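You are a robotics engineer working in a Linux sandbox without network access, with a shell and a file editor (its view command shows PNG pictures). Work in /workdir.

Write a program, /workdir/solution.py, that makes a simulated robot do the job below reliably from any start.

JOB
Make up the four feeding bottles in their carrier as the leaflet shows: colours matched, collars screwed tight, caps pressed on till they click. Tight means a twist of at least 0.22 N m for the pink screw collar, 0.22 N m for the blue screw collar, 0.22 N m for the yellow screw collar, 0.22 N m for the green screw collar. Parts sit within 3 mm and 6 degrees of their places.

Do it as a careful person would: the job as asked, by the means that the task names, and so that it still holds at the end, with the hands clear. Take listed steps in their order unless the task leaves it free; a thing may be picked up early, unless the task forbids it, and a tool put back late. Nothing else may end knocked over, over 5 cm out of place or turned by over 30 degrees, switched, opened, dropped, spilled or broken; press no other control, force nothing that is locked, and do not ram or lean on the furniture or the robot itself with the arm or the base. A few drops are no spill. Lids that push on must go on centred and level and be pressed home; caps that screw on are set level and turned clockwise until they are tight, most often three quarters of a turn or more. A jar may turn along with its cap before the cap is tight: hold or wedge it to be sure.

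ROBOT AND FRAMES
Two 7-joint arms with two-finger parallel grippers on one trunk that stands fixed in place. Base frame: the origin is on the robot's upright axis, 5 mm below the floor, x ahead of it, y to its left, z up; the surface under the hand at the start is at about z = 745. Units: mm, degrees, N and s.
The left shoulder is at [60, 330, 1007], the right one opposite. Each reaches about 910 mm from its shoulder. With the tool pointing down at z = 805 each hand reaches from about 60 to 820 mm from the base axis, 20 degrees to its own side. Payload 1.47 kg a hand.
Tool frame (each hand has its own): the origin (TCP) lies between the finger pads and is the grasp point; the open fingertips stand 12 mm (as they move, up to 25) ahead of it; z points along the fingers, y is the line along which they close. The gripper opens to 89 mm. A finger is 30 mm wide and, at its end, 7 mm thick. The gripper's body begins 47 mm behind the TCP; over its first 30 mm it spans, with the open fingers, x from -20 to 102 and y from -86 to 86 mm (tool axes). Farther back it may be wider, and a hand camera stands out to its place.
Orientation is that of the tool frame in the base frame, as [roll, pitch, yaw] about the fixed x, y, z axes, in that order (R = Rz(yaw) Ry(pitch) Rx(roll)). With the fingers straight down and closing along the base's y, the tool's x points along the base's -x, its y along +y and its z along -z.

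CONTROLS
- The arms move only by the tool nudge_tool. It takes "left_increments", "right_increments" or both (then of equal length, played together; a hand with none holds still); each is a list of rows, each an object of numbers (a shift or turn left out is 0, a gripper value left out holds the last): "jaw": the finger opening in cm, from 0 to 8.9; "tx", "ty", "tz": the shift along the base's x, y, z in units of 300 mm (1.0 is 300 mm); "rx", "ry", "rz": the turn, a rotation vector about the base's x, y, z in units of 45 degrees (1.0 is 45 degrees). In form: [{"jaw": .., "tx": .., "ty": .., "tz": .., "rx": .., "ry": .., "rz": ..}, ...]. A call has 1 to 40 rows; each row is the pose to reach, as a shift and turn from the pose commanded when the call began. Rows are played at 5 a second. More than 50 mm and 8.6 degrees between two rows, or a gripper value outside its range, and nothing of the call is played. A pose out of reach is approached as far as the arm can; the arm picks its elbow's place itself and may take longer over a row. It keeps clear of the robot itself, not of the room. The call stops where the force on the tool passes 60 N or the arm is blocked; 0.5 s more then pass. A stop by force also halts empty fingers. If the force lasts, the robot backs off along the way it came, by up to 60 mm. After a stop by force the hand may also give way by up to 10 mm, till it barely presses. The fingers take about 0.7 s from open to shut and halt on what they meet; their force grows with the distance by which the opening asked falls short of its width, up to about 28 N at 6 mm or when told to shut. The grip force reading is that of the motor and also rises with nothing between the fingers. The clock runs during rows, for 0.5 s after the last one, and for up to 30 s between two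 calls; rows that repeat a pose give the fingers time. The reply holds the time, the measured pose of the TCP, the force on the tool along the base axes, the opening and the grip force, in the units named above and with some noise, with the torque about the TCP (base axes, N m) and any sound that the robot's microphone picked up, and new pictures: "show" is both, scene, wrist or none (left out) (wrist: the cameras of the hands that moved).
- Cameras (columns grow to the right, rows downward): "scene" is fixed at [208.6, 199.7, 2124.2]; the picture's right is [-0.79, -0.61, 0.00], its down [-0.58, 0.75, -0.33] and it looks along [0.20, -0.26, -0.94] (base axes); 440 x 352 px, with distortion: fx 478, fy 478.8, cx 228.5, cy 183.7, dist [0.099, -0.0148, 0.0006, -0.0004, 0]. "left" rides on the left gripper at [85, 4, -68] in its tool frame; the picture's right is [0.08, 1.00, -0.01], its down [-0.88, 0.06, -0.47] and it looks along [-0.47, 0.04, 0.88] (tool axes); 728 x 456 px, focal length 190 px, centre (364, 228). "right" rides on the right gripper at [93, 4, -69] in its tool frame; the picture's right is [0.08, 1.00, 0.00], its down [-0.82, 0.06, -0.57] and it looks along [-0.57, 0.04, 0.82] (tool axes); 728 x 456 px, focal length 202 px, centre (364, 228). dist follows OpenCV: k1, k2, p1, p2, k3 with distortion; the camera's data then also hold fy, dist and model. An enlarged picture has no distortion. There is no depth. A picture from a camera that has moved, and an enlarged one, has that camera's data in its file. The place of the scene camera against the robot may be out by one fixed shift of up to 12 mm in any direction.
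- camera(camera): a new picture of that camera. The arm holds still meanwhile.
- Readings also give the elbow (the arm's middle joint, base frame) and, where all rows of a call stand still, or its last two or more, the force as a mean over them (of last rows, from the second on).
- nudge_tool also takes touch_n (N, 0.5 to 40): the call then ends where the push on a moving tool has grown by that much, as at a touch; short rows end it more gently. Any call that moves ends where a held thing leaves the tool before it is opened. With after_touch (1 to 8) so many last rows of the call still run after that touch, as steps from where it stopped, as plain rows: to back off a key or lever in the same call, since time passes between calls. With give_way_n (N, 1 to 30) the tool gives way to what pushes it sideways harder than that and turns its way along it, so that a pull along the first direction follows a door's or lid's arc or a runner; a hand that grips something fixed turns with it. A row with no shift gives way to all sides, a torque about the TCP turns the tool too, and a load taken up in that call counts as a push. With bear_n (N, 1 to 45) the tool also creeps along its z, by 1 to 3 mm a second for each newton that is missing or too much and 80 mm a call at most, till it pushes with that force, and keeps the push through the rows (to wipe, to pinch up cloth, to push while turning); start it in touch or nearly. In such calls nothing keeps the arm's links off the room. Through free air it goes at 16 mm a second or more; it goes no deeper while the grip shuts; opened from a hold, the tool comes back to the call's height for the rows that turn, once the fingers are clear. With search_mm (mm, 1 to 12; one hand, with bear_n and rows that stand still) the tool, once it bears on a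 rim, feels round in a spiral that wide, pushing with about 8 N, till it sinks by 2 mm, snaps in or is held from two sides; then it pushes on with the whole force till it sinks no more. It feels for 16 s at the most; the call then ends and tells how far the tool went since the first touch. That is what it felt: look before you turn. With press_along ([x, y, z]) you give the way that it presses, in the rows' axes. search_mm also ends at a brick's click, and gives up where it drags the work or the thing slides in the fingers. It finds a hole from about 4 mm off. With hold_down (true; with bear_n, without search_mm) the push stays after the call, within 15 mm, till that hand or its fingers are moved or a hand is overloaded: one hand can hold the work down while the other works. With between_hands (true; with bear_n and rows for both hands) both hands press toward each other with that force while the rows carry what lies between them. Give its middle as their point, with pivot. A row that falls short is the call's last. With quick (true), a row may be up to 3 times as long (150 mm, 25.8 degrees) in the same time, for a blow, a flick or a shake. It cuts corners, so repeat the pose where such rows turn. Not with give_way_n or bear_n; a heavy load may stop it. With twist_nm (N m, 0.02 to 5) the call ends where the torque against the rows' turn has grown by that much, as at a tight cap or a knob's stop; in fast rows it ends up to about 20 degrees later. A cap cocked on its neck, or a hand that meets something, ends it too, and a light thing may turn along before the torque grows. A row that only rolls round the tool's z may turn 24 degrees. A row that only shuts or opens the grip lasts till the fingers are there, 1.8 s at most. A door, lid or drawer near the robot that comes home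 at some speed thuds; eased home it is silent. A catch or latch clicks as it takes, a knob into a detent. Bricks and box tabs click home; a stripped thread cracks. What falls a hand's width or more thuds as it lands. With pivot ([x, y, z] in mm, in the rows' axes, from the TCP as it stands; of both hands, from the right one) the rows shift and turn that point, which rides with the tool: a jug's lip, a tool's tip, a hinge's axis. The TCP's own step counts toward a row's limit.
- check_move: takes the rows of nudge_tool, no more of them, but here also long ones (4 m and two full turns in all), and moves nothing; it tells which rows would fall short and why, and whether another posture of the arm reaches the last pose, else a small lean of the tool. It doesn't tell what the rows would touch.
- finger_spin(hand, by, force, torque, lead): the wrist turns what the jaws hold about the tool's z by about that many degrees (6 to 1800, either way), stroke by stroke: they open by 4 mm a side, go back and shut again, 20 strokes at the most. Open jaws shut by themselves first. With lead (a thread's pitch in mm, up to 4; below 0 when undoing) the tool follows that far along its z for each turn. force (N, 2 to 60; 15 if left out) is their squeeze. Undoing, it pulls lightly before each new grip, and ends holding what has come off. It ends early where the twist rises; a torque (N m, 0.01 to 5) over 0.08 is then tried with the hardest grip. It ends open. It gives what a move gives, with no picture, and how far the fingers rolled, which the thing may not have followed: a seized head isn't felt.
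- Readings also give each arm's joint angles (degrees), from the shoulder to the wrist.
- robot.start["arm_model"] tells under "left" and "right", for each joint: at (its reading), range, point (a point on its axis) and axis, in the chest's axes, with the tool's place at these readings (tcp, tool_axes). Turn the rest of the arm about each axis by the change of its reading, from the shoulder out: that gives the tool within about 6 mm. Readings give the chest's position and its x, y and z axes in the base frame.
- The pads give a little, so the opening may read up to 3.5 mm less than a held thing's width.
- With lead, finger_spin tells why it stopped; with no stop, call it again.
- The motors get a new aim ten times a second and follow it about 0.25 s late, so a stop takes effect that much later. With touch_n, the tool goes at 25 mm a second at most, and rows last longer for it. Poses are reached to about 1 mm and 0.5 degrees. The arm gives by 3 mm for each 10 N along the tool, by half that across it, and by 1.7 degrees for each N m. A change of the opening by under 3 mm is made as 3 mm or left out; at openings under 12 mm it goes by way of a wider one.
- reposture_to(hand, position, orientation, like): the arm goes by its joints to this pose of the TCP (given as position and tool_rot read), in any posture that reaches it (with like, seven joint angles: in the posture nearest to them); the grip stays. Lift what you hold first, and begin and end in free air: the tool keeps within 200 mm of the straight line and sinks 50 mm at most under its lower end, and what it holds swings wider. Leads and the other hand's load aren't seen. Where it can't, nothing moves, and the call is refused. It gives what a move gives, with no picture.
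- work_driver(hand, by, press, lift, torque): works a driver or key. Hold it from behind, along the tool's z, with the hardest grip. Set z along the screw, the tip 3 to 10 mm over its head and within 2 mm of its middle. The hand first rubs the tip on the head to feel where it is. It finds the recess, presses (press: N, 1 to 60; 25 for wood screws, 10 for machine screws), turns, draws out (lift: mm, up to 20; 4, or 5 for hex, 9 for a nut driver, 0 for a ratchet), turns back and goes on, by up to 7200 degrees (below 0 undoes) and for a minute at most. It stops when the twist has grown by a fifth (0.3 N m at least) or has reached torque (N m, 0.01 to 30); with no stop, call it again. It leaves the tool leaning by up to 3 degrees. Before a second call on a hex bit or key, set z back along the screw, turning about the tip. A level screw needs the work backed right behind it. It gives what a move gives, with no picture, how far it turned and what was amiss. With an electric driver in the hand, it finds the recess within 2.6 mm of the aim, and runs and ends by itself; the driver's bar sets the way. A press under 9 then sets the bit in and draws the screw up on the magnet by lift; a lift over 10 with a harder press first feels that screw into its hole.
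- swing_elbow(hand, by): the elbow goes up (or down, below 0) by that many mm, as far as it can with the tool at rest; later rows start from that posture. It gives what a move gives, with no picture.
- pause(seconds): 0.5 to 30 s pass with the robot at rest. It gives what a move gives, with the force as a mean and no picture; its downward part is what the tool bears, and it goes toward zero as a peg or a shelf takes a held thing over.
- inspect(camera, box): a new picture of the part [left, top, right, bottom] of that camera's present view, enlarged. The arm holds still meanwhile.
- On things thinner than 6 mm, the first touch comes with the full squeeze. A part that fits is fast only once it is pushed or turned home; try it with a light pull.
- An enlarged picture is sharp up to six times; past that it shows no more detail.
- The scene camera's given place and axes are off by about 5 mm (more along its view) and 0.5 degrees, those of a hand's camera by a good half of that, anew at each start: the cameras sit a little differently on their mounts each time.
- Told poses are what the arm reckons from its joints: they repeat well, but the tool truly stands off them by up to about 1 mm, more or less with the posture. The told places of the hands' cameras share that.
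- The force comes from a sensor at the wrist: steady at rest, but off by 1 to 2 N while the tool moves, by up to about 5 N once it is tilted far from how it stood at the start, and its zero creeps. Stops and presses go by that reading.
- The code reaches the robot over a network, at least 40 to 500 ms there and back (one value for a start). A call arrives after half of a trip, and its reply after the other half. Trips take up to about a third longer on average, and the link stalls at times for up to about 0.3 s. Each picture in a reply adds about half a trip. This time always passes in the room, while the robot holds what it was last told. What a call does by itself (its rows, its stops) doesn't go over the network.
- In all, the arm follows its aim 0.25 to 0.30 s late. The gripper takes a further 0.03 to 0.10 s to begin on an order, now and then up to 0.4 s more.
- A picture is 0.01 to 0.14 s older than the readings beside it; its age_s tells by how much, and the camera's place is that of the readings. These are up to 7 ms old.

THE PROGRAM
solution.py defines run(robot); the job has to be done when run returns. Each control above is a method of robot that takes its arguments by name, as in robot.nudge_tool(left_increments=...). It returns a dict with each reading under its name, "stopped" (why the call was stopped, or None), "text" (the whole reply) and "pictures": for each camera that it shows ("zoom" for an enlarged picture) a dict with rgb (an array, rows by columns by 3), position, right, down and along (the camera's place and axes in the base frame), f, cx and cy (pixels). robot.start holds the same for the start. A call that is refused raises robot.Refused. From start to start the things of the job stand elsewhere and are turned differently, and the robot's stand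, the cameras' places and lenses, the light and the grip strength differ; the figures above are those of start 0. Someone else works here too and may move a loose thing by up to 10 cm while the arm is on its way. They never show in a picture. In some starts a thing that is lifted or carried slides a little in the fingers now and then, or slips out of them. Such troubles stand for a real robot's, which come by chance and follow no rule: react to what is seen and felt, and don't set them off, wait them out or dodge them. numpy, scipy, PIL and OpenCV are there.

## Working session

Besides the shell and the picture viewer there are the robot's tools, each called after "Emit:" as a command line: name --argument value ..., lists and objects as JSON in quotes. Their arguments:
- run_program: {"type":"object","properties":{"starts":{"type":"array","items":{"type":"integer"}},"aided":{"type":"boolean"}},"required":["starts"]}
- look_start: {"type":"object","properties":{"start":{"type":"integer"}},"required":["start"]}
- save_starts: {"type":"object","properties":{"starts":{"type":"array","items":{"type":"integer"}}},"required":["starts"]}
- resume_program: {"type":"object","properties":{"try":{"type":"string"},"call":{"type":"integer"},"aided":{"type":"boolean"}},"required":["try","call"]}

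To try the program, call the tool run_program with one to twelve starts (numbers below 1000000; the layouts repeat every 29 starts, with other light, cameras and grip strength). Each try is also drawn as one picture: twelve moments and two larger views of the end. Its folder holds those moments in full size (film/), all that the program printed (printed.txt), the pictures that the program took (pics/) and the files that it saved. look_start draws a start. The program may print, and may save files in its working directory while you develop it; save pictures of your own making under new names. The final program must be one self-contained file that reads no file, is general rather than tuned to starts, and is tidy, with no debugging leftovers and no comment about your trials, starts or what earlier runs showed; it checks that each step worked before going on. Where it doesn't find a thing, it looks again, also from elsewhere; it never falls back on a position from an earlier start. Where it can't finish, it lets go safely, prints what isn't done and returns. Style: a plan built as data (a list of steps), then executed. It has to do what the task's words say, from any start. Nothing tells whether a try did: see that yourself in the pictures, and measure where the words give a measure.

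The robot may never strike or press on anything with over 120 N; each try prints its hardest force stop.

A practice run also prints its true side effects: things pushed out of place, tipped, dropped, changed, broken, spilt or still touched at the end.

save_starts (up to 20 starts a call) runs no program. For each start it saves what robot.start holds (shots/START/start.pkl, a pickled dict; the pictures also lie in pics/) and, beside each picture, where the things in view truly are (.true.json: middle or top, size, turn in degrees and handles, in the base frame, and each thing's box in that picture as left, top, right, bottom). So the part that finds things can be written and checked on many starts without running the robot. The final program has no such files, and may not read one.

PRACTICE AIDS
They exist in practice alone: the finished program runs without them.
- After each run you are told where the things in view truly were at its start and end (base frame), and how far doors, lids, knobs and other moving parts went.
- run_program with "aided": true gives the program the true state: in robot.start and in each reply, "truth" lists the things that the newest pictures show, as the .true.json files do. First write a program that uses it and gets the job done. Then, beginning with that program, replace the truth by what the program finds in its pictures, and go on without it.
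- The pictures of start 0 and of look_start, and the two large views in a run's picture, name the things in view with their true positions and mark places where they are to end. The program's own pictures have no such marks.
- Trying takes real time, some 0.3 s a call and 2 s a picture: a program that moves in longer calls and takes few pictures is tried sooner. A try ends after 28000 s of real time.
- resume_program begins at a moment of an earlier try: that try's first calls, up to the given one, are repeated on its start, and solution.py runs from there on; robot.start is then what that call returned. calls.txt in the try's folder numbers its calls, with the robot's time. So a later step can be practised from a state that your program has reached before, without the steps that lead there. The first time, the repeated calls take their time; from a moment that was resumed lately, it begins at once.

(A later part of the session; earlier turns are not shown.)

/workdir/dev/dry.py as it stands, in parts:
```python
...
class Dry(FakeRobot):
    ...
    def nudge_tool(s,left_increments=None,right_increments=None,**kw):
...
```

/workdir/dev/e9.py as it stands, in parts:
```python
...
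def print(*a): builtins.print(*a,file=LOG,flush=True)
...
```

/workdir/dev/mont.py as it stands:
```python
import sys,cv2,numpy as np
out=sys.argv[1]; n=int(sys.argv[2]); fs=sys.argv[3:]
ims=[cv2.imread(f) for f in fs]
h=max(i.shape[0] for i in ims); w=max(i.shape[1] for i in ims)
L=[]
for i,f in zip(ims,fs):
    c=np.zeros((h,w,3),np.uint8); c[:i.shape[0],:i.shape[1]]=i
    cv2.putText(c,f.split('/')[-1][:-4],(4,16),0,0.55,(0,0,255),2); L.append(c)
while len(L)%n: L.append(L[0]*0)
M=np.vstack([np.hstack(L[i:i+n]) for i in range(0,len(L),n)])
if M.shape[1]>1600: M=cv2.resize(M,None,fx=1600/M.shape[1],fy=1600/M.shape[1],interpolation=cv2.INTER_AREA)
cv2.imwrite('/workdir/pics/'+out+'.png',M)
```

```bash
cd /workdir; ls runs/015_start0; cat runs/015_start0/printed.txt | tail -5; tail -3 runs/015_start0/log.txt | cut -c1-200; tail -3 runs/015_start0/calls.txt | cut -c1-200; grep -h 'STEP [234] ' runs/015_start*/log.txt; echo; grep -v stock runs/015_start8/log.txt | grep -B22 -A12 -m1 'TROUBLE screw' | cut -c1-190
```

```text
calls.txt
film
film.png
log.txt
pics
printed.txt
solution.py
 114.8 calibrated right [0.5 4.2 0.2 0.1 0.1 0.1] [596.5 -92.3 745.5] -16.91 1.066 756.20
 132.9    short left [ 601.2 -100.5  771.9] [ 601.3 -101.   783.5] 0.20
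 135.0 calibrated left [-1.4  0.4  0.9 -0.   0.3  0.1] [597.2 -91.8 745.5] -17.14 1.064 756.12
48 135.0 s nudge_tool
49 138.3 s nudge_tool
50 138.4 s inspect
 141.6 STEP 2 have the carrier within reach 0 cpu 72
 141.6 STEP 3 stand the bottles in their pockets 0 cpu 76
 203.4 STEP 4 stand the bottles in their pockets 0 cpu 77
 140.5 STEP 2 have the carrier within reach 0 cpu 71
 140.5 STEP 3 stand the bottles in their pockets 0 cpu 76
 200.9 STEP 4 stand the bottles in their pockets 0 cpu 78
 144.9 STEP 2 have the carrier within reach 0 cpu 61
 193.7 STEP 3 stand the bottles in their pockets 0 cpu 68
 221.8 STEP 4 stand the bottles in their pockets 0 cpu 69
 132.0 STEP 2 have the carrier within reach 0 cpu 76
 132.0 STEP 3 stand the bottles in their pockets 0 cpu 81
 192.7 STEP 4 stand the bottles in their pockets 0 cpu 83
 128.4 STEP 2 have the carrier within reach 0 cpu 71
 128.4 STEP 3 stand the bottles in their pockets 0 cpu 77
 189.9 STEP 4 stand the bottles in their pockets 0 cpu 79

 746.8 load [ 0.   0.2 -0.1] lean 0.1 0.61 0.62
 746.8 shows collar yellow [627.7 -15.4 922.9] tilt 0.3 match 0.61 colour 0.98
 746.8 carrier [609.3   0.3 735.6] 11.3 0.52
 746.8 shows teat latex [666.6 -37.1 861.6] tilt 0.0 match 0.76 colour 0.95
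 752.6    short left [667.4 -37.5 880.4] [667.3 -37.2 887. ] 0.20
 752.6 placed collar yellow left 5.9 [-0.1  0.3  5.9] [ 0.2 -0.2 -0.4]
 755.7 load [ 0.4 -0.2 -0. ] lean 0.1 0.63 0.63
 755.7 shows collar yellow [627.2 -15.5 924.3] tilt 0.3 match 0.63 colour 0.98
 755.7 carrier [609.5   0.3 735.6] 11.3 0.49
 755.7 shows teat latex [666.2 -36.7 861.6] tilt 0.0 match 0.77 colour 0.95
 761.5    short left [666.5 -37.  880.3] [667.  -37.4 887.9] 0.09
 761.5 placed collar yellow left 6.9 [ 0.5 -0.4  6.9] [ 0.5 -0.2 -0.4]
 764.6 load [-0.4  0.1  0. ] lean 0.1 0.61 0.61
 764.6 shows collar yellow [627.9 -14.7 923.6] tilt 0.1 match 0.61 colour 0.98
 764.6 carrier [609.3   0.5 735.6] 11.2 0.48
 764.6 shows teat latex [666.2 -36.7 861.6] tilt 0.0 match 0.78 colour 0.95
 770.9    short left [666.3 -38.1 880.4] [666.6 -37.3 884.2] 0.12
 770.9 placed collar yellow left 3.1 [-0.2 -0.1  3.1] [ 0.9 -0.4  0. ]
 774.0 load [ 0.1  0.1 -0.1] lean 0.1 0.58 0.58
 774.0 shows collar yellow [626.8 -15.8 923.2] tilt 0.2 match 0.58 colour 0.97
 774.0 carrier [609.1   0.3 735.6] 11.2 0.49
 774.0 shows teat latex [672.1 -38.6 861.6] tilt 0.0 match 0.32 colour 0.04
 774.0 TROUBLE screw on the collars the yellow pocket is not as it was left
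 779.2    told left ['stops so far: 1', 'stopped in row 17 (left hand): the arm was blocked (hand on something outside); the commanded pose is now the measured one']
 779.2    short left [575.5 429.5 837.3] [597.1 433.9 886.2] 4.26
 779.2 TROUBLE put on the teats the left hand was held up on its way
 780.7    told left ['stops so far: 2, the hardest at 65 N', 'stopped in row 5 (left hand): the force on the tool passed its limit at 65 N (the readings are from after the stop); the command
 780.7    short left [575.5 429.5 837.3] [597.8 434.2 886.8] 4.13
 780.7    reposture left [575.5 429.5 867.3] [-37.9  13.3  25.6 120.5   4.2  34.3 -27.3] [-14.5  23.9   3.2 126.3   9.6  19.  -30.5]
 781.7    told left ['stops so far: 2, the hardest at 65 N']
 782.8    told left ['stops so far: 3, the hardest at 76 N', 'stopped in row 2 (left hand): the force on the tool passed its limit at 76 N (the readings are from after the stop); the command
 782.8    short left [575.5 429.5 837.3] [595.2 433.8 887.6] 3.39
 782.8 TROUBLE put on the teats the left hand did not reach its goal
 784.3    told left ['stops so far: 4, the hardest at 76 N', 'stopped in row 5 (left hand): the force on the tool passed its limit at 62 N (the readings are from after the stop); the command
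 784.3    short left [575.5 429.5 837.3] [597.  435.4 887.1] 4.30
```

```bash
cd /workdir && free -m; cat /sys/fs/cgroup/memory.max /sys/fs/cgroup/memory.peak 2>/dev/null; grep oom /sys/fs/cgroup/memory.events 2>/dev/null; grep -H -E 'grasp (teat|cap)|slipped' runs/01[45]_start*/log.txt | sed 's/runs.//;s/.log.txt//' | cut -c1-110; grep -v stock runs/015_start14/log.txt | grep -B6 -A8 -m1 'slipped' | cut -c1-220;  grep -v stock runs/015_start5/log.txt | grep -B5 -A1 'slipped' | cut -c1-220
```

```text
               total        used        free      shared  buff/cache   available
Mem:            3984         318        3675          13         211        3665
Swap:              0           0           0
014_start0: 537.4 grasp teat width 33.7 opening 31.6 force 2.4 [-0.1 -0.2  1. ]
014_start0: 563.2 grasp teat width 33.7 opening 32.5 force 2.0 [-0.5  0.1  0.6]
014_start0: 640.8 grasp teat width 33.7 opening 31.9 force 1.4 [-0.1 -0.2  1. ]
014_start0: 672.9 grasp teat width 33.7 opening 31.6 force 3.5 [-0.3 -0.1  0.4]
014_start0: 702.5 grasp teat width 33.7 opening 31.9 force 1.8 [-0.3  0.   1. ]
014_start17: 654.6 grasp teat width 32.3 opening 31.2 force 2.6 [-0.5 -0.2 -0.6]
014_start17: 680.5 grasp teat width 32.3 opening 31.5 force 2.5 [-0.4 -0.1 -0.5]
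014_start17: 707.3 grasp teat width 32.3 opening 31.5 force 3.2 [-0.6 -0.2 -0.5]
014_start17: 738.5 grasp teat width 32.3 opening 31.2 force 3.1 [-0.1 -0.6 -0.1]
015_start14: 610.2 grasp teat width 33.3 opening 31.1 force 1.4 [ 0.4 -0.1  0.9]
015_start14: 612.1 TROUBLE put on the teats the teat slipped out of the left hand
015_start16: 489.3 grasp teat width 32.1 opening 31.0 force 2.5 [-0.7  0.6  0.4]
015_start16: 520.6 grasp teat width 32.1 opening 31.0 force 2.2 [-0.8  0.6  0.4]
015_start16: 552.9 grasp teat width 32.1 opening 30.2 force 2.5 [-0.3  0.4  0.3]
015_start16: 587.0 grasp teat width 32.1 opening 31.0 force 1.2 [-0.6  0.5  2.2]
015_start16:1330.8 grasp cap width 54.3 opening 54.7 force 9.4 [-1.   0.7  0.8]
015_start16:1466.4 grasp cap width 54.3 opening 54.7 force 9.8 [-0.5  0.9 -0.5]
015_start16:1600.7 grasp cap width 54.3 opening 54.0 force 7.3 [-0.7  0.3  1. ]
015_start16:1648.6 grasp cap width 54.3 opening 54.7 force 9.5 [-0.7  0.5  0.5]
015_start23: 479.0 grasp teat width 31.5 opening 29.9 force 1.1 [ 0.  -0.6  0.8]
015_start23: 504.6 grasp teat width 31.5 opening 29.6 force 0.9 [ 0.3 -0.7  0.3]
015_start23: 535.3 grasp teat width 31.5 opening 29.9 force 1.8 [-0.5 -0.6  0.8]
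015_start23: 561.3 grasp teat width 31.5 opening 29.9 force 1.0 [0.4 0.1 1.1]
015_start5: 484.1 grasp teat width 32.6 opening 30.7 force 1.5 [-0.4  0.1  0.7]
015_start5: 509.9 grasp teat width 32.6 opening 31.4 force 0.9 [-0.5  0.   0.7]
015_start5: 511.9 TROUBLE put on the teats the teat slipped out of the left hand
015_start5: 576.9 grasp teat width 43.3 opening 41.6 force 1.4 [ 0.6 -1.2  0.6]
015_start5: 586.5 TROUBLE put on the teats the teat slipped out of the left hand
015_start5: 659.2 grasp teat width 32.6 opening 30.7 force 0.7 [ 0.1 -0.2  1.1]
015_start5: 686.4 grasp teat width 32.6 opening 30.7 force 0.3 [-0.2 -0.4  0.7]
015_start8: 631.1 grasp teat width 32.7 opening 31.6 force 2.6 [ 0.9 -0.6  0.9]
015_start8: 659.5 grasp teat width 32.7 opening 28.3 force 20.6 [-0.5  0.2  0.9]
015_start8: 687.1 grasp teat width 32.7 opening 31.2 force 2.6 [ 1.1 -0.5  1.4]
015_start8: 715.5 grasp teat width 32.7 opening 31.2 force 3.2 [ 0.4 -0.6  0.3]
 591.0 top tube blue [0.5 0.1 0. ] tilt 0.2 0.91 0.91
 591.0 shows tube teal [682.4  54.7 809.8] tilt 0.2 match 0.91 colour 0.90
 591.0 STEP 12 put on the teats 0 cpu 151
 591.0 choice 0.18 [539.9 305.2 751.7] 0.00 left 0.00 33.27 180 0.07 pink
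 600.8 shows teat latex [540.3 306.1 752.6] tilt 0.1 match 0.83 colour 0.88
 610.2 grasp teat width 33.3 opening 31.1 force 1.4 [ 0.4 -0.1  0.9]
 612.1 TROUBLE put on the teats the teat slipped out of the left hand
 620.8    told left ['heard: thud, thud']
 648.7 carrier again (array([633.9, 103.2, 748.5]), np.float64(-0.7924803509848839), np.float64(0.5536821585789029)) (array([563.5, 106.8, 748.4]), np.float64(-45.15393147502732), np.float64(0.16111085374673034))
 648.7 shows teat latex [684.9 151.1 873.4] tilt 0.2 match 0.49 colour 0.00
 648.7 shows teat latex [682.5  54.1 874. ] tilt 0.8 match 0.50 colour 0.00
 648.7 shows teat latex [585.4  56.  873.8] tilt 2.0 match 0.45 colour 0.00
 648.7 shows teat latex [586.8 153.2 873.8] tilt 1.5 match 0.46 colour 0.00
 648.7 missing []
 648.7 STEP 13 put on the teats 1 cpu 172
 498.7 shows teat latex [546.5  79.  873.4] tilt 0.1 match 0.74 colour 0.94
 498.7 STEP 12 put on the teats 0 cpu 113
 498.7 choice 0.18 [457.8 430.  751.3] 0.00 left 0.00 32.59 180 0.15 pink
 503.5 shows teat latex [457.9 430.  751.7] tilt 0.1 match 0.79 colour 0.95
 509.9 grasp teat width 32.6 opening 31.4 force 0.9 [-0.5  0.   0.7]
 511.9 TROUBLE put on the teats the teat slipped out of the left hand
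 519.8    told left ['heard: thud']
--
 546.9 STEP 13 put on the teats 1 cpu 135
 546.9 choice 7.04 [420.4 549.9 778.1] 125.40 left 135.00 43.32 20 1.62 yellow
 571.1 shows teat latex [420.4 551.4 779.4] tilt 126.9 match 0.70 colour 0.98
 576.9 grasp teat width 43.3 opening 41.6 force 1.4 [ 0.6 -1.2  0.6]
 578.8 handover [ 473.3   32.4 1017.3] [-0.4 -0.9 -0. ] [ 470.    -8.  1044.3] [ 0.   0.8 -0.6] [  4.1  21.4   2.3 113.3  78.5  99.1  66.8] [ 23.1  -5.5  -0.2 123.3  58.6  55.7  20.5]
 586.5 TROUBLE put on the teats the teat slipped out of the left hand
 596.2    told left ['heard: thud']
```

```bash
cd /workdir && L(){ grep -v -E 'stock|carrier again|missing' runs/$1/log.txt | grep -B$3 -A$4 -m1 "$2" | cut -c1-170; echo; }; L 015_start23 askew 7 0; L 015_start8 'pink pocket is not' 14 0; L 015_start14 'not seen in the fingers' 7 0; L 015_start16 'did not click' 30 24; grep -E 'snug|screwed|twist (pink|blue|gre|yel)' runs/015_start16/log.txt | cut -c1-130
```

```text
 272.4 load [ 0.3  0.4 -1.2] lean 0.2 0.58 0.59
 272.4 shows bottle yellow [587.9  22.7 886.4] tilt 0.2 match 0.58 colour 0.56
 272.4 carrier [670.6  94.2 745.3] 4.4 0.42
 272.4 shows ring yellow [628.4  44.8 755.1] tilt 0.0 match 0.82 colour 0.96
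 280.8 placed bottle yellow left 1.2 [0.4 0.4 1.2] [-0.1  0.4  3.1]
 285.4 top bottle yellow [ 2.9 -1.   3.3] tilt 2.7 0.63 0.70
 285.4 shows bottle yellow [632.2  43.2 758.4] tilt 2.7 match 0.70 colour 0.20
 285.4 TROUBLE stand the bottles in their pockets the bottle of the yellow bottle sits askew

 329.1 shows tube teal [776.9 298.5 741.4] tilt 71.5 match 0.78 colour 0.84
 329.1 TROUBLE put in the vent tubes no hand can take the tube
 364.7 shows tube teal [570.4 -53.8 792.2] tilt 2.7 match 0.27 colour 0.08
 364.7 shows tube teal [545.1  37.2 794.4] tilt 7.2 match 0.27 colour 0.00
 364.7 shows teat latex [647.   56.5 859.3] tilt 3.8 match 0.39 colour 0.00
 364.7 shows tube teal [668.1 -41.8 791.8] tilt 5.0 match 0.28 colour 0.01
 364.7 STEP 9 put in the vent tubes 1 cpu 124
 364.7 choice 3.71 [776.  302.  742.8] 72.29 left 58.00 22.53 300 2.33 pink
 398.7 shows tube teal [776.  298.3 740.9] tilt 71.2 match 0.82 colour 0.71
 404.5 grasp tube width 22.5 opening 22.1 force 28.2 [ 0.  -0.1  0.4]
 412.0 load [-0.5  0.5  0.5] lean 0.6 0.62 0.62
 412.0 shows tube teal [571.9 -55.3 896.3] tilt 0.7 match 0.62 colour 0.58
 412.0 carrier [607.6  -1.1 735.5] 11.1 0.47
 412.0 shows bottle pink [569.4 -56.9 745.9] tilt 0.0 match 0.41 colour 0.03
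 412.0 TROUBLE put in the vent tubes the pink pocket is not as it was left

 308.2 STEP 7 put in the vent tubes 0 cpu 82
 308.2 choice 4.78 [850.9 477.6 827.7] 179.62 left 148.00 8.21 170 0.13 green
 318.7 shows tube teal [851.4 477.4 829.4] tilt 179.8 match 0.79 colour 0.91
 324.4 grasp tube width 8.2 opening 8.4 force 27.7 [0.3 0.  1. ]
 326.5 handover [ 471.4   20.3 1035.1] [-0.2 -1.  -0.2] [ 470.   -51.7 1057.3] [ 0.   0.9 -0.3] [  9.1   7.9   0.8 122.6  81.7  83.8  69.1] [ 10.2  -6.   -0.4 129.8  78.1
 342.1 load [0. 0. 0.] lean 0.0 0.00 0.00
 342.1 shows tube teal [ 470.3   36.1 1025.5] tilt 70.0 match 0.00 colour 0.00
 342.1 TROUBLE put in the vent tubes the tube is not seen in the fingers

1364.6    told right ['stops so far: 1']
1364.6    push [-0.6 -0.2  0.1] [-0.3  0.8 12. ] 
1365.5    told right ['stops so far: 1']
1365.5    push [-0.4 -0.2  0. ] [-0.4  0.4 14.8] 
1366.4    told right ['stops so far: 1']
1366.4    push [-0.  -0.2 -0.3] [-1.3  0.3 18.8] 
1367.4    told right ['stops so far: 1']
1367.4    push [ 0.2 -0.2 -0.4] [-1.4 -0.1 21.2] 
1368.3    told right ['stops so far: 1']
1368.3    push [ 0.1  0.3 -0.5] [-1.2 -0.4 24.4] 
1369.4    told right ['stops so far: 1']
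1369.4    push [-0.   0.7 -0.4] [-0.4 -0.1 27.6] 
1370.3    told right ['stops so far: 1']
1370.3    push [-0.2  0.7 -0.5] [-0.8  0.1 30.2] 
1372.0    told right ['stops so far: 2', 'stopped in row 1 (right hand): the arm was blocked (hand on something outside); the commanded pose is now the measured one']
1372.0    short right [744.8 -98.6 897. ] [752.1 -96.2 932.1] 2.70
1372.0    push [ 1.7 -0.2  0.6] [-1.7  0.6  4.4] 
1372.9    told right ['stops so far: 2']
1372.9    push [ 0.2 -0.1  0.2] [-0.7  0.8  6.4] 
1373.9    told right ['stops so far: 2']
1373.9    push [-0.3  0.1  0. ] [-0.3  0.6  9.9] 
1374.8    told right ['stops so far: 2']
1374.8    push [-0.8 -0.2  0.1] [ 0.4  1.1 12.6] 
1375.8    told right ['stops so far: 2']
1375.8    push [-0.8 -0.  -0.1] [-0.2  0.7 15.5] 
1377.2    told right ['stops so far: 2']
1378.7    told right ['stops so far: 2']
1380.5    told right ['stops so far: 2']
1380.5 top cap green [-0.5  0.1  0.7] tilt 0.4 0.70 0.74
1380.5 shows cap None [745.7 -97.5 862. ] tilt 0.4 match 0.70 colour 0.87
1380.5 TROUBLE press on the caps the cap of the green bottle did not click
1385.2    told right ['stops so far: 2']
1389.0    told right ['stops so far: 2']
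1391.9    told right ['stops so far: 2']
1395.1    told right ['stops so far: 2']
1398.1    told right ['stops so far: 2']
1401.1    told right ['stops so far: 2']
1404.5    told left ['stops so far: 2']
1407.6    told left ['stops so far: 2']
1410.8    told left ['stops so far: 2']
1413.7    told left ['stops so far: 2']
1416.8    told left ['stops so far: 2']
1416.8 shows cap None [642.1 -15.7 859.7] tilt 2.1 match 0.29 colour 0.13
1416.8 shows cap None [734.   -4.1 859.9] tilt 3.3 match 0.32 colour 0.20
1416.8 shows cap None [ 655.8 -102.6  865.4] tilt 2.9 match 0.32 colour 0.08
1416.8 STEP 25 press on the caps 1 cpu 138
1430.5    told right ['stops so far: 2']
1433.5    told right ['stops so far: 2']
1433.5    short right [750.3 -96.5 928.5] [750.4 -96.7 932. ] 0.20
1433.5 press from 0.5 right 22.00
1434.5    told right ['stops so far: 2']
1434.5    push [0.  0.  0.3] [-1.   0.7  4.8] 
1435.4    told right ['stops so far: 2']
1435.4    push [0.5 0.5 0.4] [-1.5  0.   8. ] 
1436.4    told right ['stops so far: 2']

 632.1 twist green 4.54 right [ 0.   1.  -0.2] [ 746.8 -105.7  820. ] [  -4.5   75.2    8.3   49.3   73.6   81.9 -123.2] turner ti
 691.6    snug 116 twist 0.11 -0.00 [0.7 1.1 0.4]
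 775.4    snug 601 twist 0.26 0.07 [ 0.3  1.9 -0.4]
 783.0    snug 604 twist 0.15 0.15 [-1.5  0.9  0.3]
 784.0    snug 606 twist 0.14 0.15 [-1.5  1.2 -0.4]
 784.9    snug 608 twist 0.18 0.17 [-1.4  0.7 -0.2]
 785.9    snug 610 twist 0.17 0.20 [-1.5  1.2 -0.1]
 786.8    snug 612 twist 0.20 0.19 [-1.6  0.9 -0.2]
 787.8    snug 614 twist 0.23 0.23 [-0.1  1.3  0. ]
 788.9    snug 616 twist 0.27 0.28 [ 0.8  0.7 -0.5]
 789.9    snug 618 twist 0.26 0.27 [ 0.   1.2 -0.2]
 791.0    snug 620 twist 0.27 0.28 [-0.2  1.1  0.1]
 792.1    snug 622 twist 0.30 0.25 [-0.8  0.6 -0.1]
 793.9    snug 624 twist 0.55 0.52 [ 0.3 -0.1  0.3]
 799.9 screwed green twist 0.52 624.29 [-1.4  0.1  0.5] 0.80 0.67
 838.2 twist blue 3.64 left [-0.  -1.  -0.2] [735.3   2.  820. ] [   4.9   73.4    8.3   52.4   79.4   73.7 -124.1] turner tilt 32
 962.5    snug 613 twist 0.14 0.19 [-1.1 -0.1  0.4]
 963.4    snug 615 twist 0.17 0.22 [-1.  -0.1  0.3]
 964.4    snug 617 twist 0.19 0.26 [-1.8 -0.3  0.5]
 965.3    snug 619 twist 0.20 0.27 [-1.3 -0.2  0.1]
 966.3    snug 621 twist 0.25 0.30 [-1.7 -0.3  0.1]
 967.2    snug 623 twist 0.25 0.30 [-2.   0.5  0.4]
 968.1    snug 625 twist 0.24 0.29 [-2.4  0.   0.1]
 969.1    snug 627 twist 0.25 0.31 [-3.4 -0.2  0.5]
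 970.1    snug 629 twist 0.66 0.73 [-4.3  0.5  0.5]
 976.6 screwed blue twist 0.66 628.78 [-1.1  0.5  0.1] 0.28 0.73
1014.3 twist yellow 1.99 left [ 0.9  0.5 -0.1] [ 645.5 -113.8  817.5] [ 59.9  77.6  -8.8  49.8 -81.9  81.4 126.7] turner tilt 0.00
1129.4    snug 603 twist 0.14 0.10 [-0.2  0.2  0.3]
1130.4    snug 605 twist 0.17 0.13 [0.9 0.3 0.2]
1131.4    snug 607 twist 0.18 0.14 [0.6 0.6 0.2]
1132.3    snug 609 twist 0.20 0.16 [0.5 0.3 0.4]
1133.3    snug 611 twist 0.23 0.20 [0.6 0.  0.3]
1134.2    snug 613 twist 0.26 0.22 [0.3 0.1 0.4]
1135.2    snug 615 twist 0.27 0.23 [1.7 0.2 0.2]
1136.1    snug 617 twist 0.29 0.25 [1.7 0.5 0.3]
1137.1    snug 619 twist 0.32 0.28 [0.4 0.3 0.2]
1138.1    snug 621 twist 0.32 0.26 [2.  0.6 0.2]
1139.0    snug 623 twist 0.30 0.25 [ 1.5 -0.6  0.2]
1140.0    snug 625 twist 0.63 0.56 [ 2.  -0.7  0.1]
1146.0 screwed yellow twist 0.56 625.40 [0.6 0.7 0.9] 0.23 0.70
1186.3 twist pink 2.07 right [ 0.6 -0.8 -0.1] [636.6  -8.2 817.5] [ 55.9  72.2  -8.7  59.3 -72.9  92.6 131.1] turner tilt 0.00 12
1295.4    snug 608 twist 0.16 0.21 [ 0.   0.  -0.3]
1296.4    snug 610 twist 0.18 0.22 [ 0.   0.1 -0.7]
1297.3    snug 612 twist 0.18 0.25 [-0.3 -0.1 -0.7]
1298.2    snug 614 twist 0.21 0.26 [-0.5 -0.4 -0.5]
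1299.2    snug 616 twist 0.22 0.27 [-0.2  0.2 -0.5]
1300.2    snug 618 twist 0.25 0.33 [-0.2  0.4 -0.6]
1301.1    snug 620 twist 0.27 0.31 [-0.1  0.3 -0.6]
1302.1    snug 622 twist 0.25 0.34 [-0.2  0.3 -0.8]
1303.0    snug 624 twist 0.26 0.31 [ 0.2  0.4 -1.1]
1304.0    snug 626 twist 0.68 0.75 [-0.9 -0.6 -0.7]
1310.1 screwed pink twist 0.68 626.40 [ 0.  -0.4  0.7] 0.03 0.66
```

```bash
cd /workdir && grep -v "far: [0-9]*'\]" runs/015_start16/log.txt | grep -E -B1 'snap|blocked' | grep -E 'push|blocked' | cut -c1-120; grep -E 'press from|top cap|placed cap' runs/015_start16/log.txt; awk '$2>1340 && $2<1363' runs/015_start16/calls.txt | tr '\n' ';'; grep STEP runs/015_start16/log.txt | sed -n 23,26p; R=runs/015_start; python3 dev/mont.py a 3 ${R}23/k0285_bottle.jpg ${R}8/k0412_bottle.jpg ${R}14/k0342_tube.jpg ${R}8/k0329_tube.jpg ${R}16/k1380_cap.jpg ${R}8/k0774_teat.jpg
```

```text
1360.3    push [-0.3  0.4 -0.5] [-0.7  0.1 31.4] 
1361.7    told right ['stops so far: 1', 'stopped in row 1 (right hand): the arm was blocked (hand on something outside)
1370.3    push [-0.2  0.7 -0.5] [-0.8  0.1 30.2] 
1372.0    told right ['stops so far: 2', 'stopped in row 1 (right hand): the arm was blocked (hand on something outside)
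1443.2    push [-0.1  0.1 -0.7] [-0.9  1.  32.7] 
1444.7    told right ['heard: snap', 'stops so far: 3', 'stopped in row 1 (right hand): the arm was blocked; the command
1444.7    push [ 0.4 -0.1 -0.7] [-1.3  0.5  3.9] heard: snap
1498.1    push [-0.2  0.1 -0.3] [ 0.2  1.7 29.4] 
1499.6    told left ['stops so far: 4', 'stopped in row 1 (left hand): the arm was blocked (hand on something outside); 
1508.2    push [-0.1 -0.1 -0.1] [-0.4  1.5 27.9] 
1509.6    told left ['stops so far: 5', 'stopped in row 1 (left hand): the arm was blocked (hand on something outside); 
1581.8    push [-0.3  0.4 -0.7] [-0.6  0.7 33. ] 
1583.2    push [-0.6  1.4 -4. ] [ 1.4  3.4 32. ] heard: snap
1630.0    push [ 0.4  0.1 -0.4] [-1.7  0.3 34.1] 
1631.0    push [-0.2 -0.3 -1.6] [-0.9  0.1 37.8] heard: snap
1679.8    push [-0.2  0.2 -0.8] [-0.6  0.4 38.8] 
1680.8    push [-0.  -0.  -1.9] [-1.1  0.5 41.4] heard: snap
1341.4 placed cap green left 1.4 [0.3 0.2 1.4] [-1.1  0.2  3.5]
1346.2 top cap green [-0.   0.5  2.6] tilt 0.1 0.66 0.73
1351.7 press from 0.5 right 22.00
1380.5 top cap green [-0.5  0.1  0.7] tilt 0.4 0.70 0.74
1433.5 press from 0.5 right 22.00
1449.1 top cap green [0.2 0.  0.3] tilt 0.3 0.73 0.74
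1477.8 placed cap blue left 1.9 [ 0.1 -0.3  1.9] [-0.6  1.3  2.1]
1482.5 top cap blue [ 0.2 -0.1  1. ] tilt 0.3 0.68 0.72
1488.5 press from 0.8 left 22.00
1517.1 top cap blue [-0.1 -0.4  0.9] tilt 0.3 0.69 0.73
1572.1 press from 0.4 right 22.00
1588.5 top cap blue [-0.3 -0.7  0.4] tilt 0.1 0.76 0.79
1612.0 placed cap yellow left 1.7 [0.5 0.  1.7] [-1.2  0.7  3.6]
1616.5 top cap yellow [ 0.  -0.   2.5] tilt 0.2 0.75 0.83
1622.4 press from 0.6 right 0.00
1635.9 top cap yellow [ 0.  -0.2  1. ] tilt 0.1 0.82 0.84
1659.6 placed cap pink left 1.9 [0.3 0.3 1.9] [-0.8  0.5  3.3]
1664.3 top cap pink [0.1 0.3 2.7] tilt 0.0 0.76 0.84
1670.2 press from 0.9 right 12.00
1686.1 top cap pink [-0.1  0.   0.8] tilt 0.2 0.79 0.81
558 1341.4 s nudge_tool;559 1342.6 s nudge_tool;560 1344.3 s nudge_tool;561 1346.2 s nudge_tool;562 1346.4 s inspect;563 1349.0 s nudge_tool;564 1351.7 s nudge_tool;565 1352.7 s nudge_tool;566 1353.6 s nudge_tool;567 1354.6 s nudge_tool;568 1355.5 s nudge_tool;569 1356.5 s nudge_tool;570 1357.4 s nudge_tool;571 1358.4 s nudge_tool;572 1359.3 s nudge_tool;573 1360.3 s nudge_tool;574 1361.7 s nudge_tool;575 1362.7 s nudge_tool;1186.3 STEP 22 screw on the collars 0 cpu 125
1317.4 STEP 23 press on the caps 0 cpu 126
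1346.2 STEP 24 press on the caps 0 cpu 129
1416.8 STEP 25 press on the caps 1 cpu 138
```

View /workdir/pics/a.png

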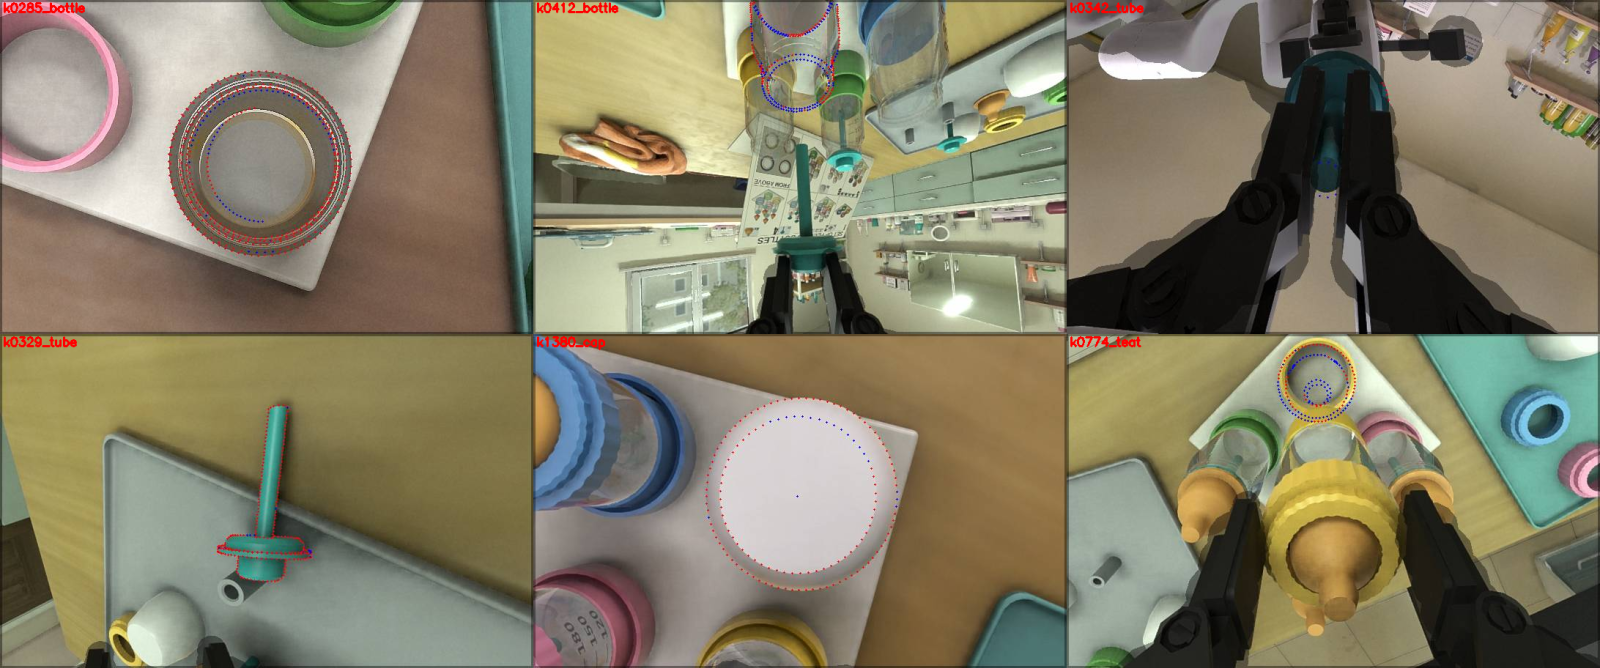

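```bash
cd /workdir && cat > solution.py <<'EOF'
import numpy as np
def run(robot):
    def show(tag,r):
        print(tag,r['time_s'],r['right_position'],r['right_tool_rot'],r['right_force'],[x[:260] for x in r['text'].split('\n') if not x.startswith(('left_','right_','chest','time_s','truth','arm_model'))])
    show('start',robot.start)
    for F in (10,20,30,45):
        show(F,robot.nudge_tool(right_increments=[{}]*8,bear_n=F,press_along=[0,0,-1]))
    show('p',robot.pause(seconds=1))
    show('up',robot.nudge_tool(right_increments=[{'tz':k*8/300} for k in range(1,6)]))
EOF
```

```text
(no output)
```

Emit:
resume_program --try "015_start16" --call 564

```text
start 16: the program ran to its end; ended at 1365 s after 6 calls; force stops 0; side effects: none; picture: runs/016_start16/film.png
truly, at the start (base frame, mm): bottle carrier middle [695.0, -58.0, 752.0], turned 7.0 degrees; pink feeding bottle middle [731.0, 104.0, 794.0], turned 49.0 degrees; vent tube middle [784.0, 213.0, 752.0], turned -18.0 degrees; latex teat middle [614.0, 248.0, 757.0], turned -45.0 degrees; blue feeding bottle middle [708.0, -247.0, 794.0], turned 67.0 degrees; vent tube middle [678.0, 175.0, 776.0], turned -46.0 degrees; latex teat middle [555.0, 258.0, 757.0], turned -56.0 degrees; yellow feeding bottle middle [691.0, -403.0, 794.0], turned 104.0 degrees; vent tube middle [759.0, -321.0, 753.0], turned 80.0 degrees; latex teat middle [551.0, -329.0, 757.0], turned 23.0 degrees; green feeding bottle middle [792.0, 299.0, 794.0], turned -158.0 degrees; vent tube middle [607.0, -365.0, 776.0], turned 127.0 degrees; latex teat middle [503.0, -373.0, 757.0], turned 126.0 degrees; pink screw collar middle [556.0, -268.0, 750.0], turned 59.0 degrees; teat cap middle [720.0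, 260.0, 759.0], turned -45.0 degrees; blue screw collar middle [495.0, -303.0, 750.0], turned -47.0 degrees
truly, at the end (base frame, mm): bottle carrier middle [695.0, -57.0, 752.0], turned 7.0 degrees; pink feeding bottle middle [643.0, -16.0, 800.0], turned 37.0 degrees; vent tube middle [735.0, -5.0, 831.0], turned 38.0 degrees; latex teat middle [735.0, -5.0, 877.0], turned -65.0 degrees; blue feeding bottle middle [735.0, -5.0, 800.0], turned 96.0 degrees; vent tube middle [655.0, -108.0, 831.0], turned -74.0 degrees; latex teat middle [643.0, -15.0, 877.0], turned -73.0 degrees; yellow feeding bottle middle [655.0, -108.0, 800.0], turned 139.0 degrees; vent tube middle [643.0, -16.0, 831.0], turned 144.0 degrees; latex teat middle [655.0, -108.0, 877.0], turned 103.0 degrees; green feeding bottle middle [746.0, -98.0, 800.0], turned 174.0 degrees; vent tube middle [746.0, -98.0, 831.0], turned 151.0 degrees; latex teat middle [747.0, -98.0, 877.0], turned -180.0 degrees; pink screw collar middle [643.0, -16.0, 856.0], turned 172.0 degrees; teat cap middle [720.0, 260.0, 759.0], turned -45.0 degrees; blue screw collar middle [735.0, -5.0, 856.0], turned 70.0 degrees
start 1351.7 [751.0, -95.6, 932.0] [-179.9, -22.1, 20.0] [-1.4, 0.4, 4.0] ["right joints allow a turn about the tool's z of: [190.0, -200.0]"]
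10 1354.1 [751.9, -95.2, 931.7] [-180.0, -22.5, 20.0] [-2.2, -0.1, 10.5] ["right joints allow a turn about the tool's z of: [200.0, -200.0]"]
20 1356.4 [753.1, -95.3, 931.6] [-180.0, -23.1, 20.0] [-3.1, -0.2, 19.7] ["right joints allow a turn about the tool's z of: [200.0, -200.0]"]
30 1358.8 [754.8, -94.3, 930.9] [179.8, -23.9, 20.1] [-4.4, -1.3, 29.3] ["right joints allow a turn about the tool's z of: [200.0, -200.0]"]
45 1361.6 [758.6, -93.7, 932.2] [179.8, -25.0, 20.2] [-1.7, 0.7, 3.4] ["right joints allow a turn about the tool's z of: [200.0, -200.0]", 'heard: snap', 'stops so far: 1', 'stopped in row 8 (right hand): the arm was blocked; the commanded pose is now the measured one']
p 1363.4 [758.8, -93.5, 932.2] [179.8, -25.2, 20.2] [-1.7, 0.4, 3.7] ['stops so far: 1']
up 1365.1 [757.9, -93.9, 970.3] [179.9, -25.1, 20.1] [-0.8, 0.5, 0.3] ["right joints allow a turn about the tool's z of: [190.0, -190.0]", 'stops so far: 1']
```

```bash
cd /workdir && ls && ls dev dev/src && wc -l dev/src/* && cat dev/build.py dev/ed.py
```

```text
dev
pics
runs
shots
solution.py
start0
dev:
base.py
build.py
c1.py
dry.py
dry.sh
e1.py
e2.py
e3.py
e4.py
e5.py
e6.py
e7.py
e8.py
e9.py
ed.py
f1.py
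hooks.py
kin.py
load.py
mont.py
p0.py
rect.py
scenes
src
survey.py
t1.py
v1.py
v2.py
v3.py
v4.py
v5.py
v6.py
v7.py
v8.py
why.py

dev/src:
a_head.py
b_parts.py
c_vision.py
d_kin.py
e_scene.py
f_hand.py
g_job.py
   71 dev/src/a_head.py
  145 dev/src/b_parts.py
  316 dev/src/c_vision.py
  102 dev/src/d_kin.py
  133 dev/src/e_scene.py
  328 dev/src/f_hand.py
  644 dev/src/g_job.py
 1739 total
import glob,sys
src=''.join(open(f).read() for f in sorted(glob.glob('/workdir/dev/src/*.py')))
if 'final' in sys.argv: src=''.join(l for l in src.splitlines(True) if not l.rstrip().endswith('#dev'))
else:
    src+=open('/workdir/dev/hooks.py').read()
    for f in sys.argv[1:]: src+=open(f).read()
compile(src,'solution.py','exec')
open('/workdir/solution.py','w').write(src); print(len(src.splitlines()),'lines')
def sub(f,a,b,n=1):
    f=f if '/' in f else [x for x in __import__('glob').glob('/workdir/dev/src/*.py') if x.split('/')[-1].startswith(f)][0]
    s=open(f).read(); assert s.count(a)>=1,('missing',f,a); assert n==0 or s.count(a)==n,('many',f,a); open(f,'w').write(s.replace(a,b))
def between(f,a,b,new):
    f=f if '/' in f else [x for x in __import__('glob').glob('/workdir/dev/src/*.py') if x.split('/')[-1].startswith(f)][0]
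    s=open(f).read(); assert s.count(a)==1,(f,a,s.count(a)); i=s.index(a); j=s.index(b,i) if b else len(s); open(f,'w').write(s[:i]+new+s[j:])
```

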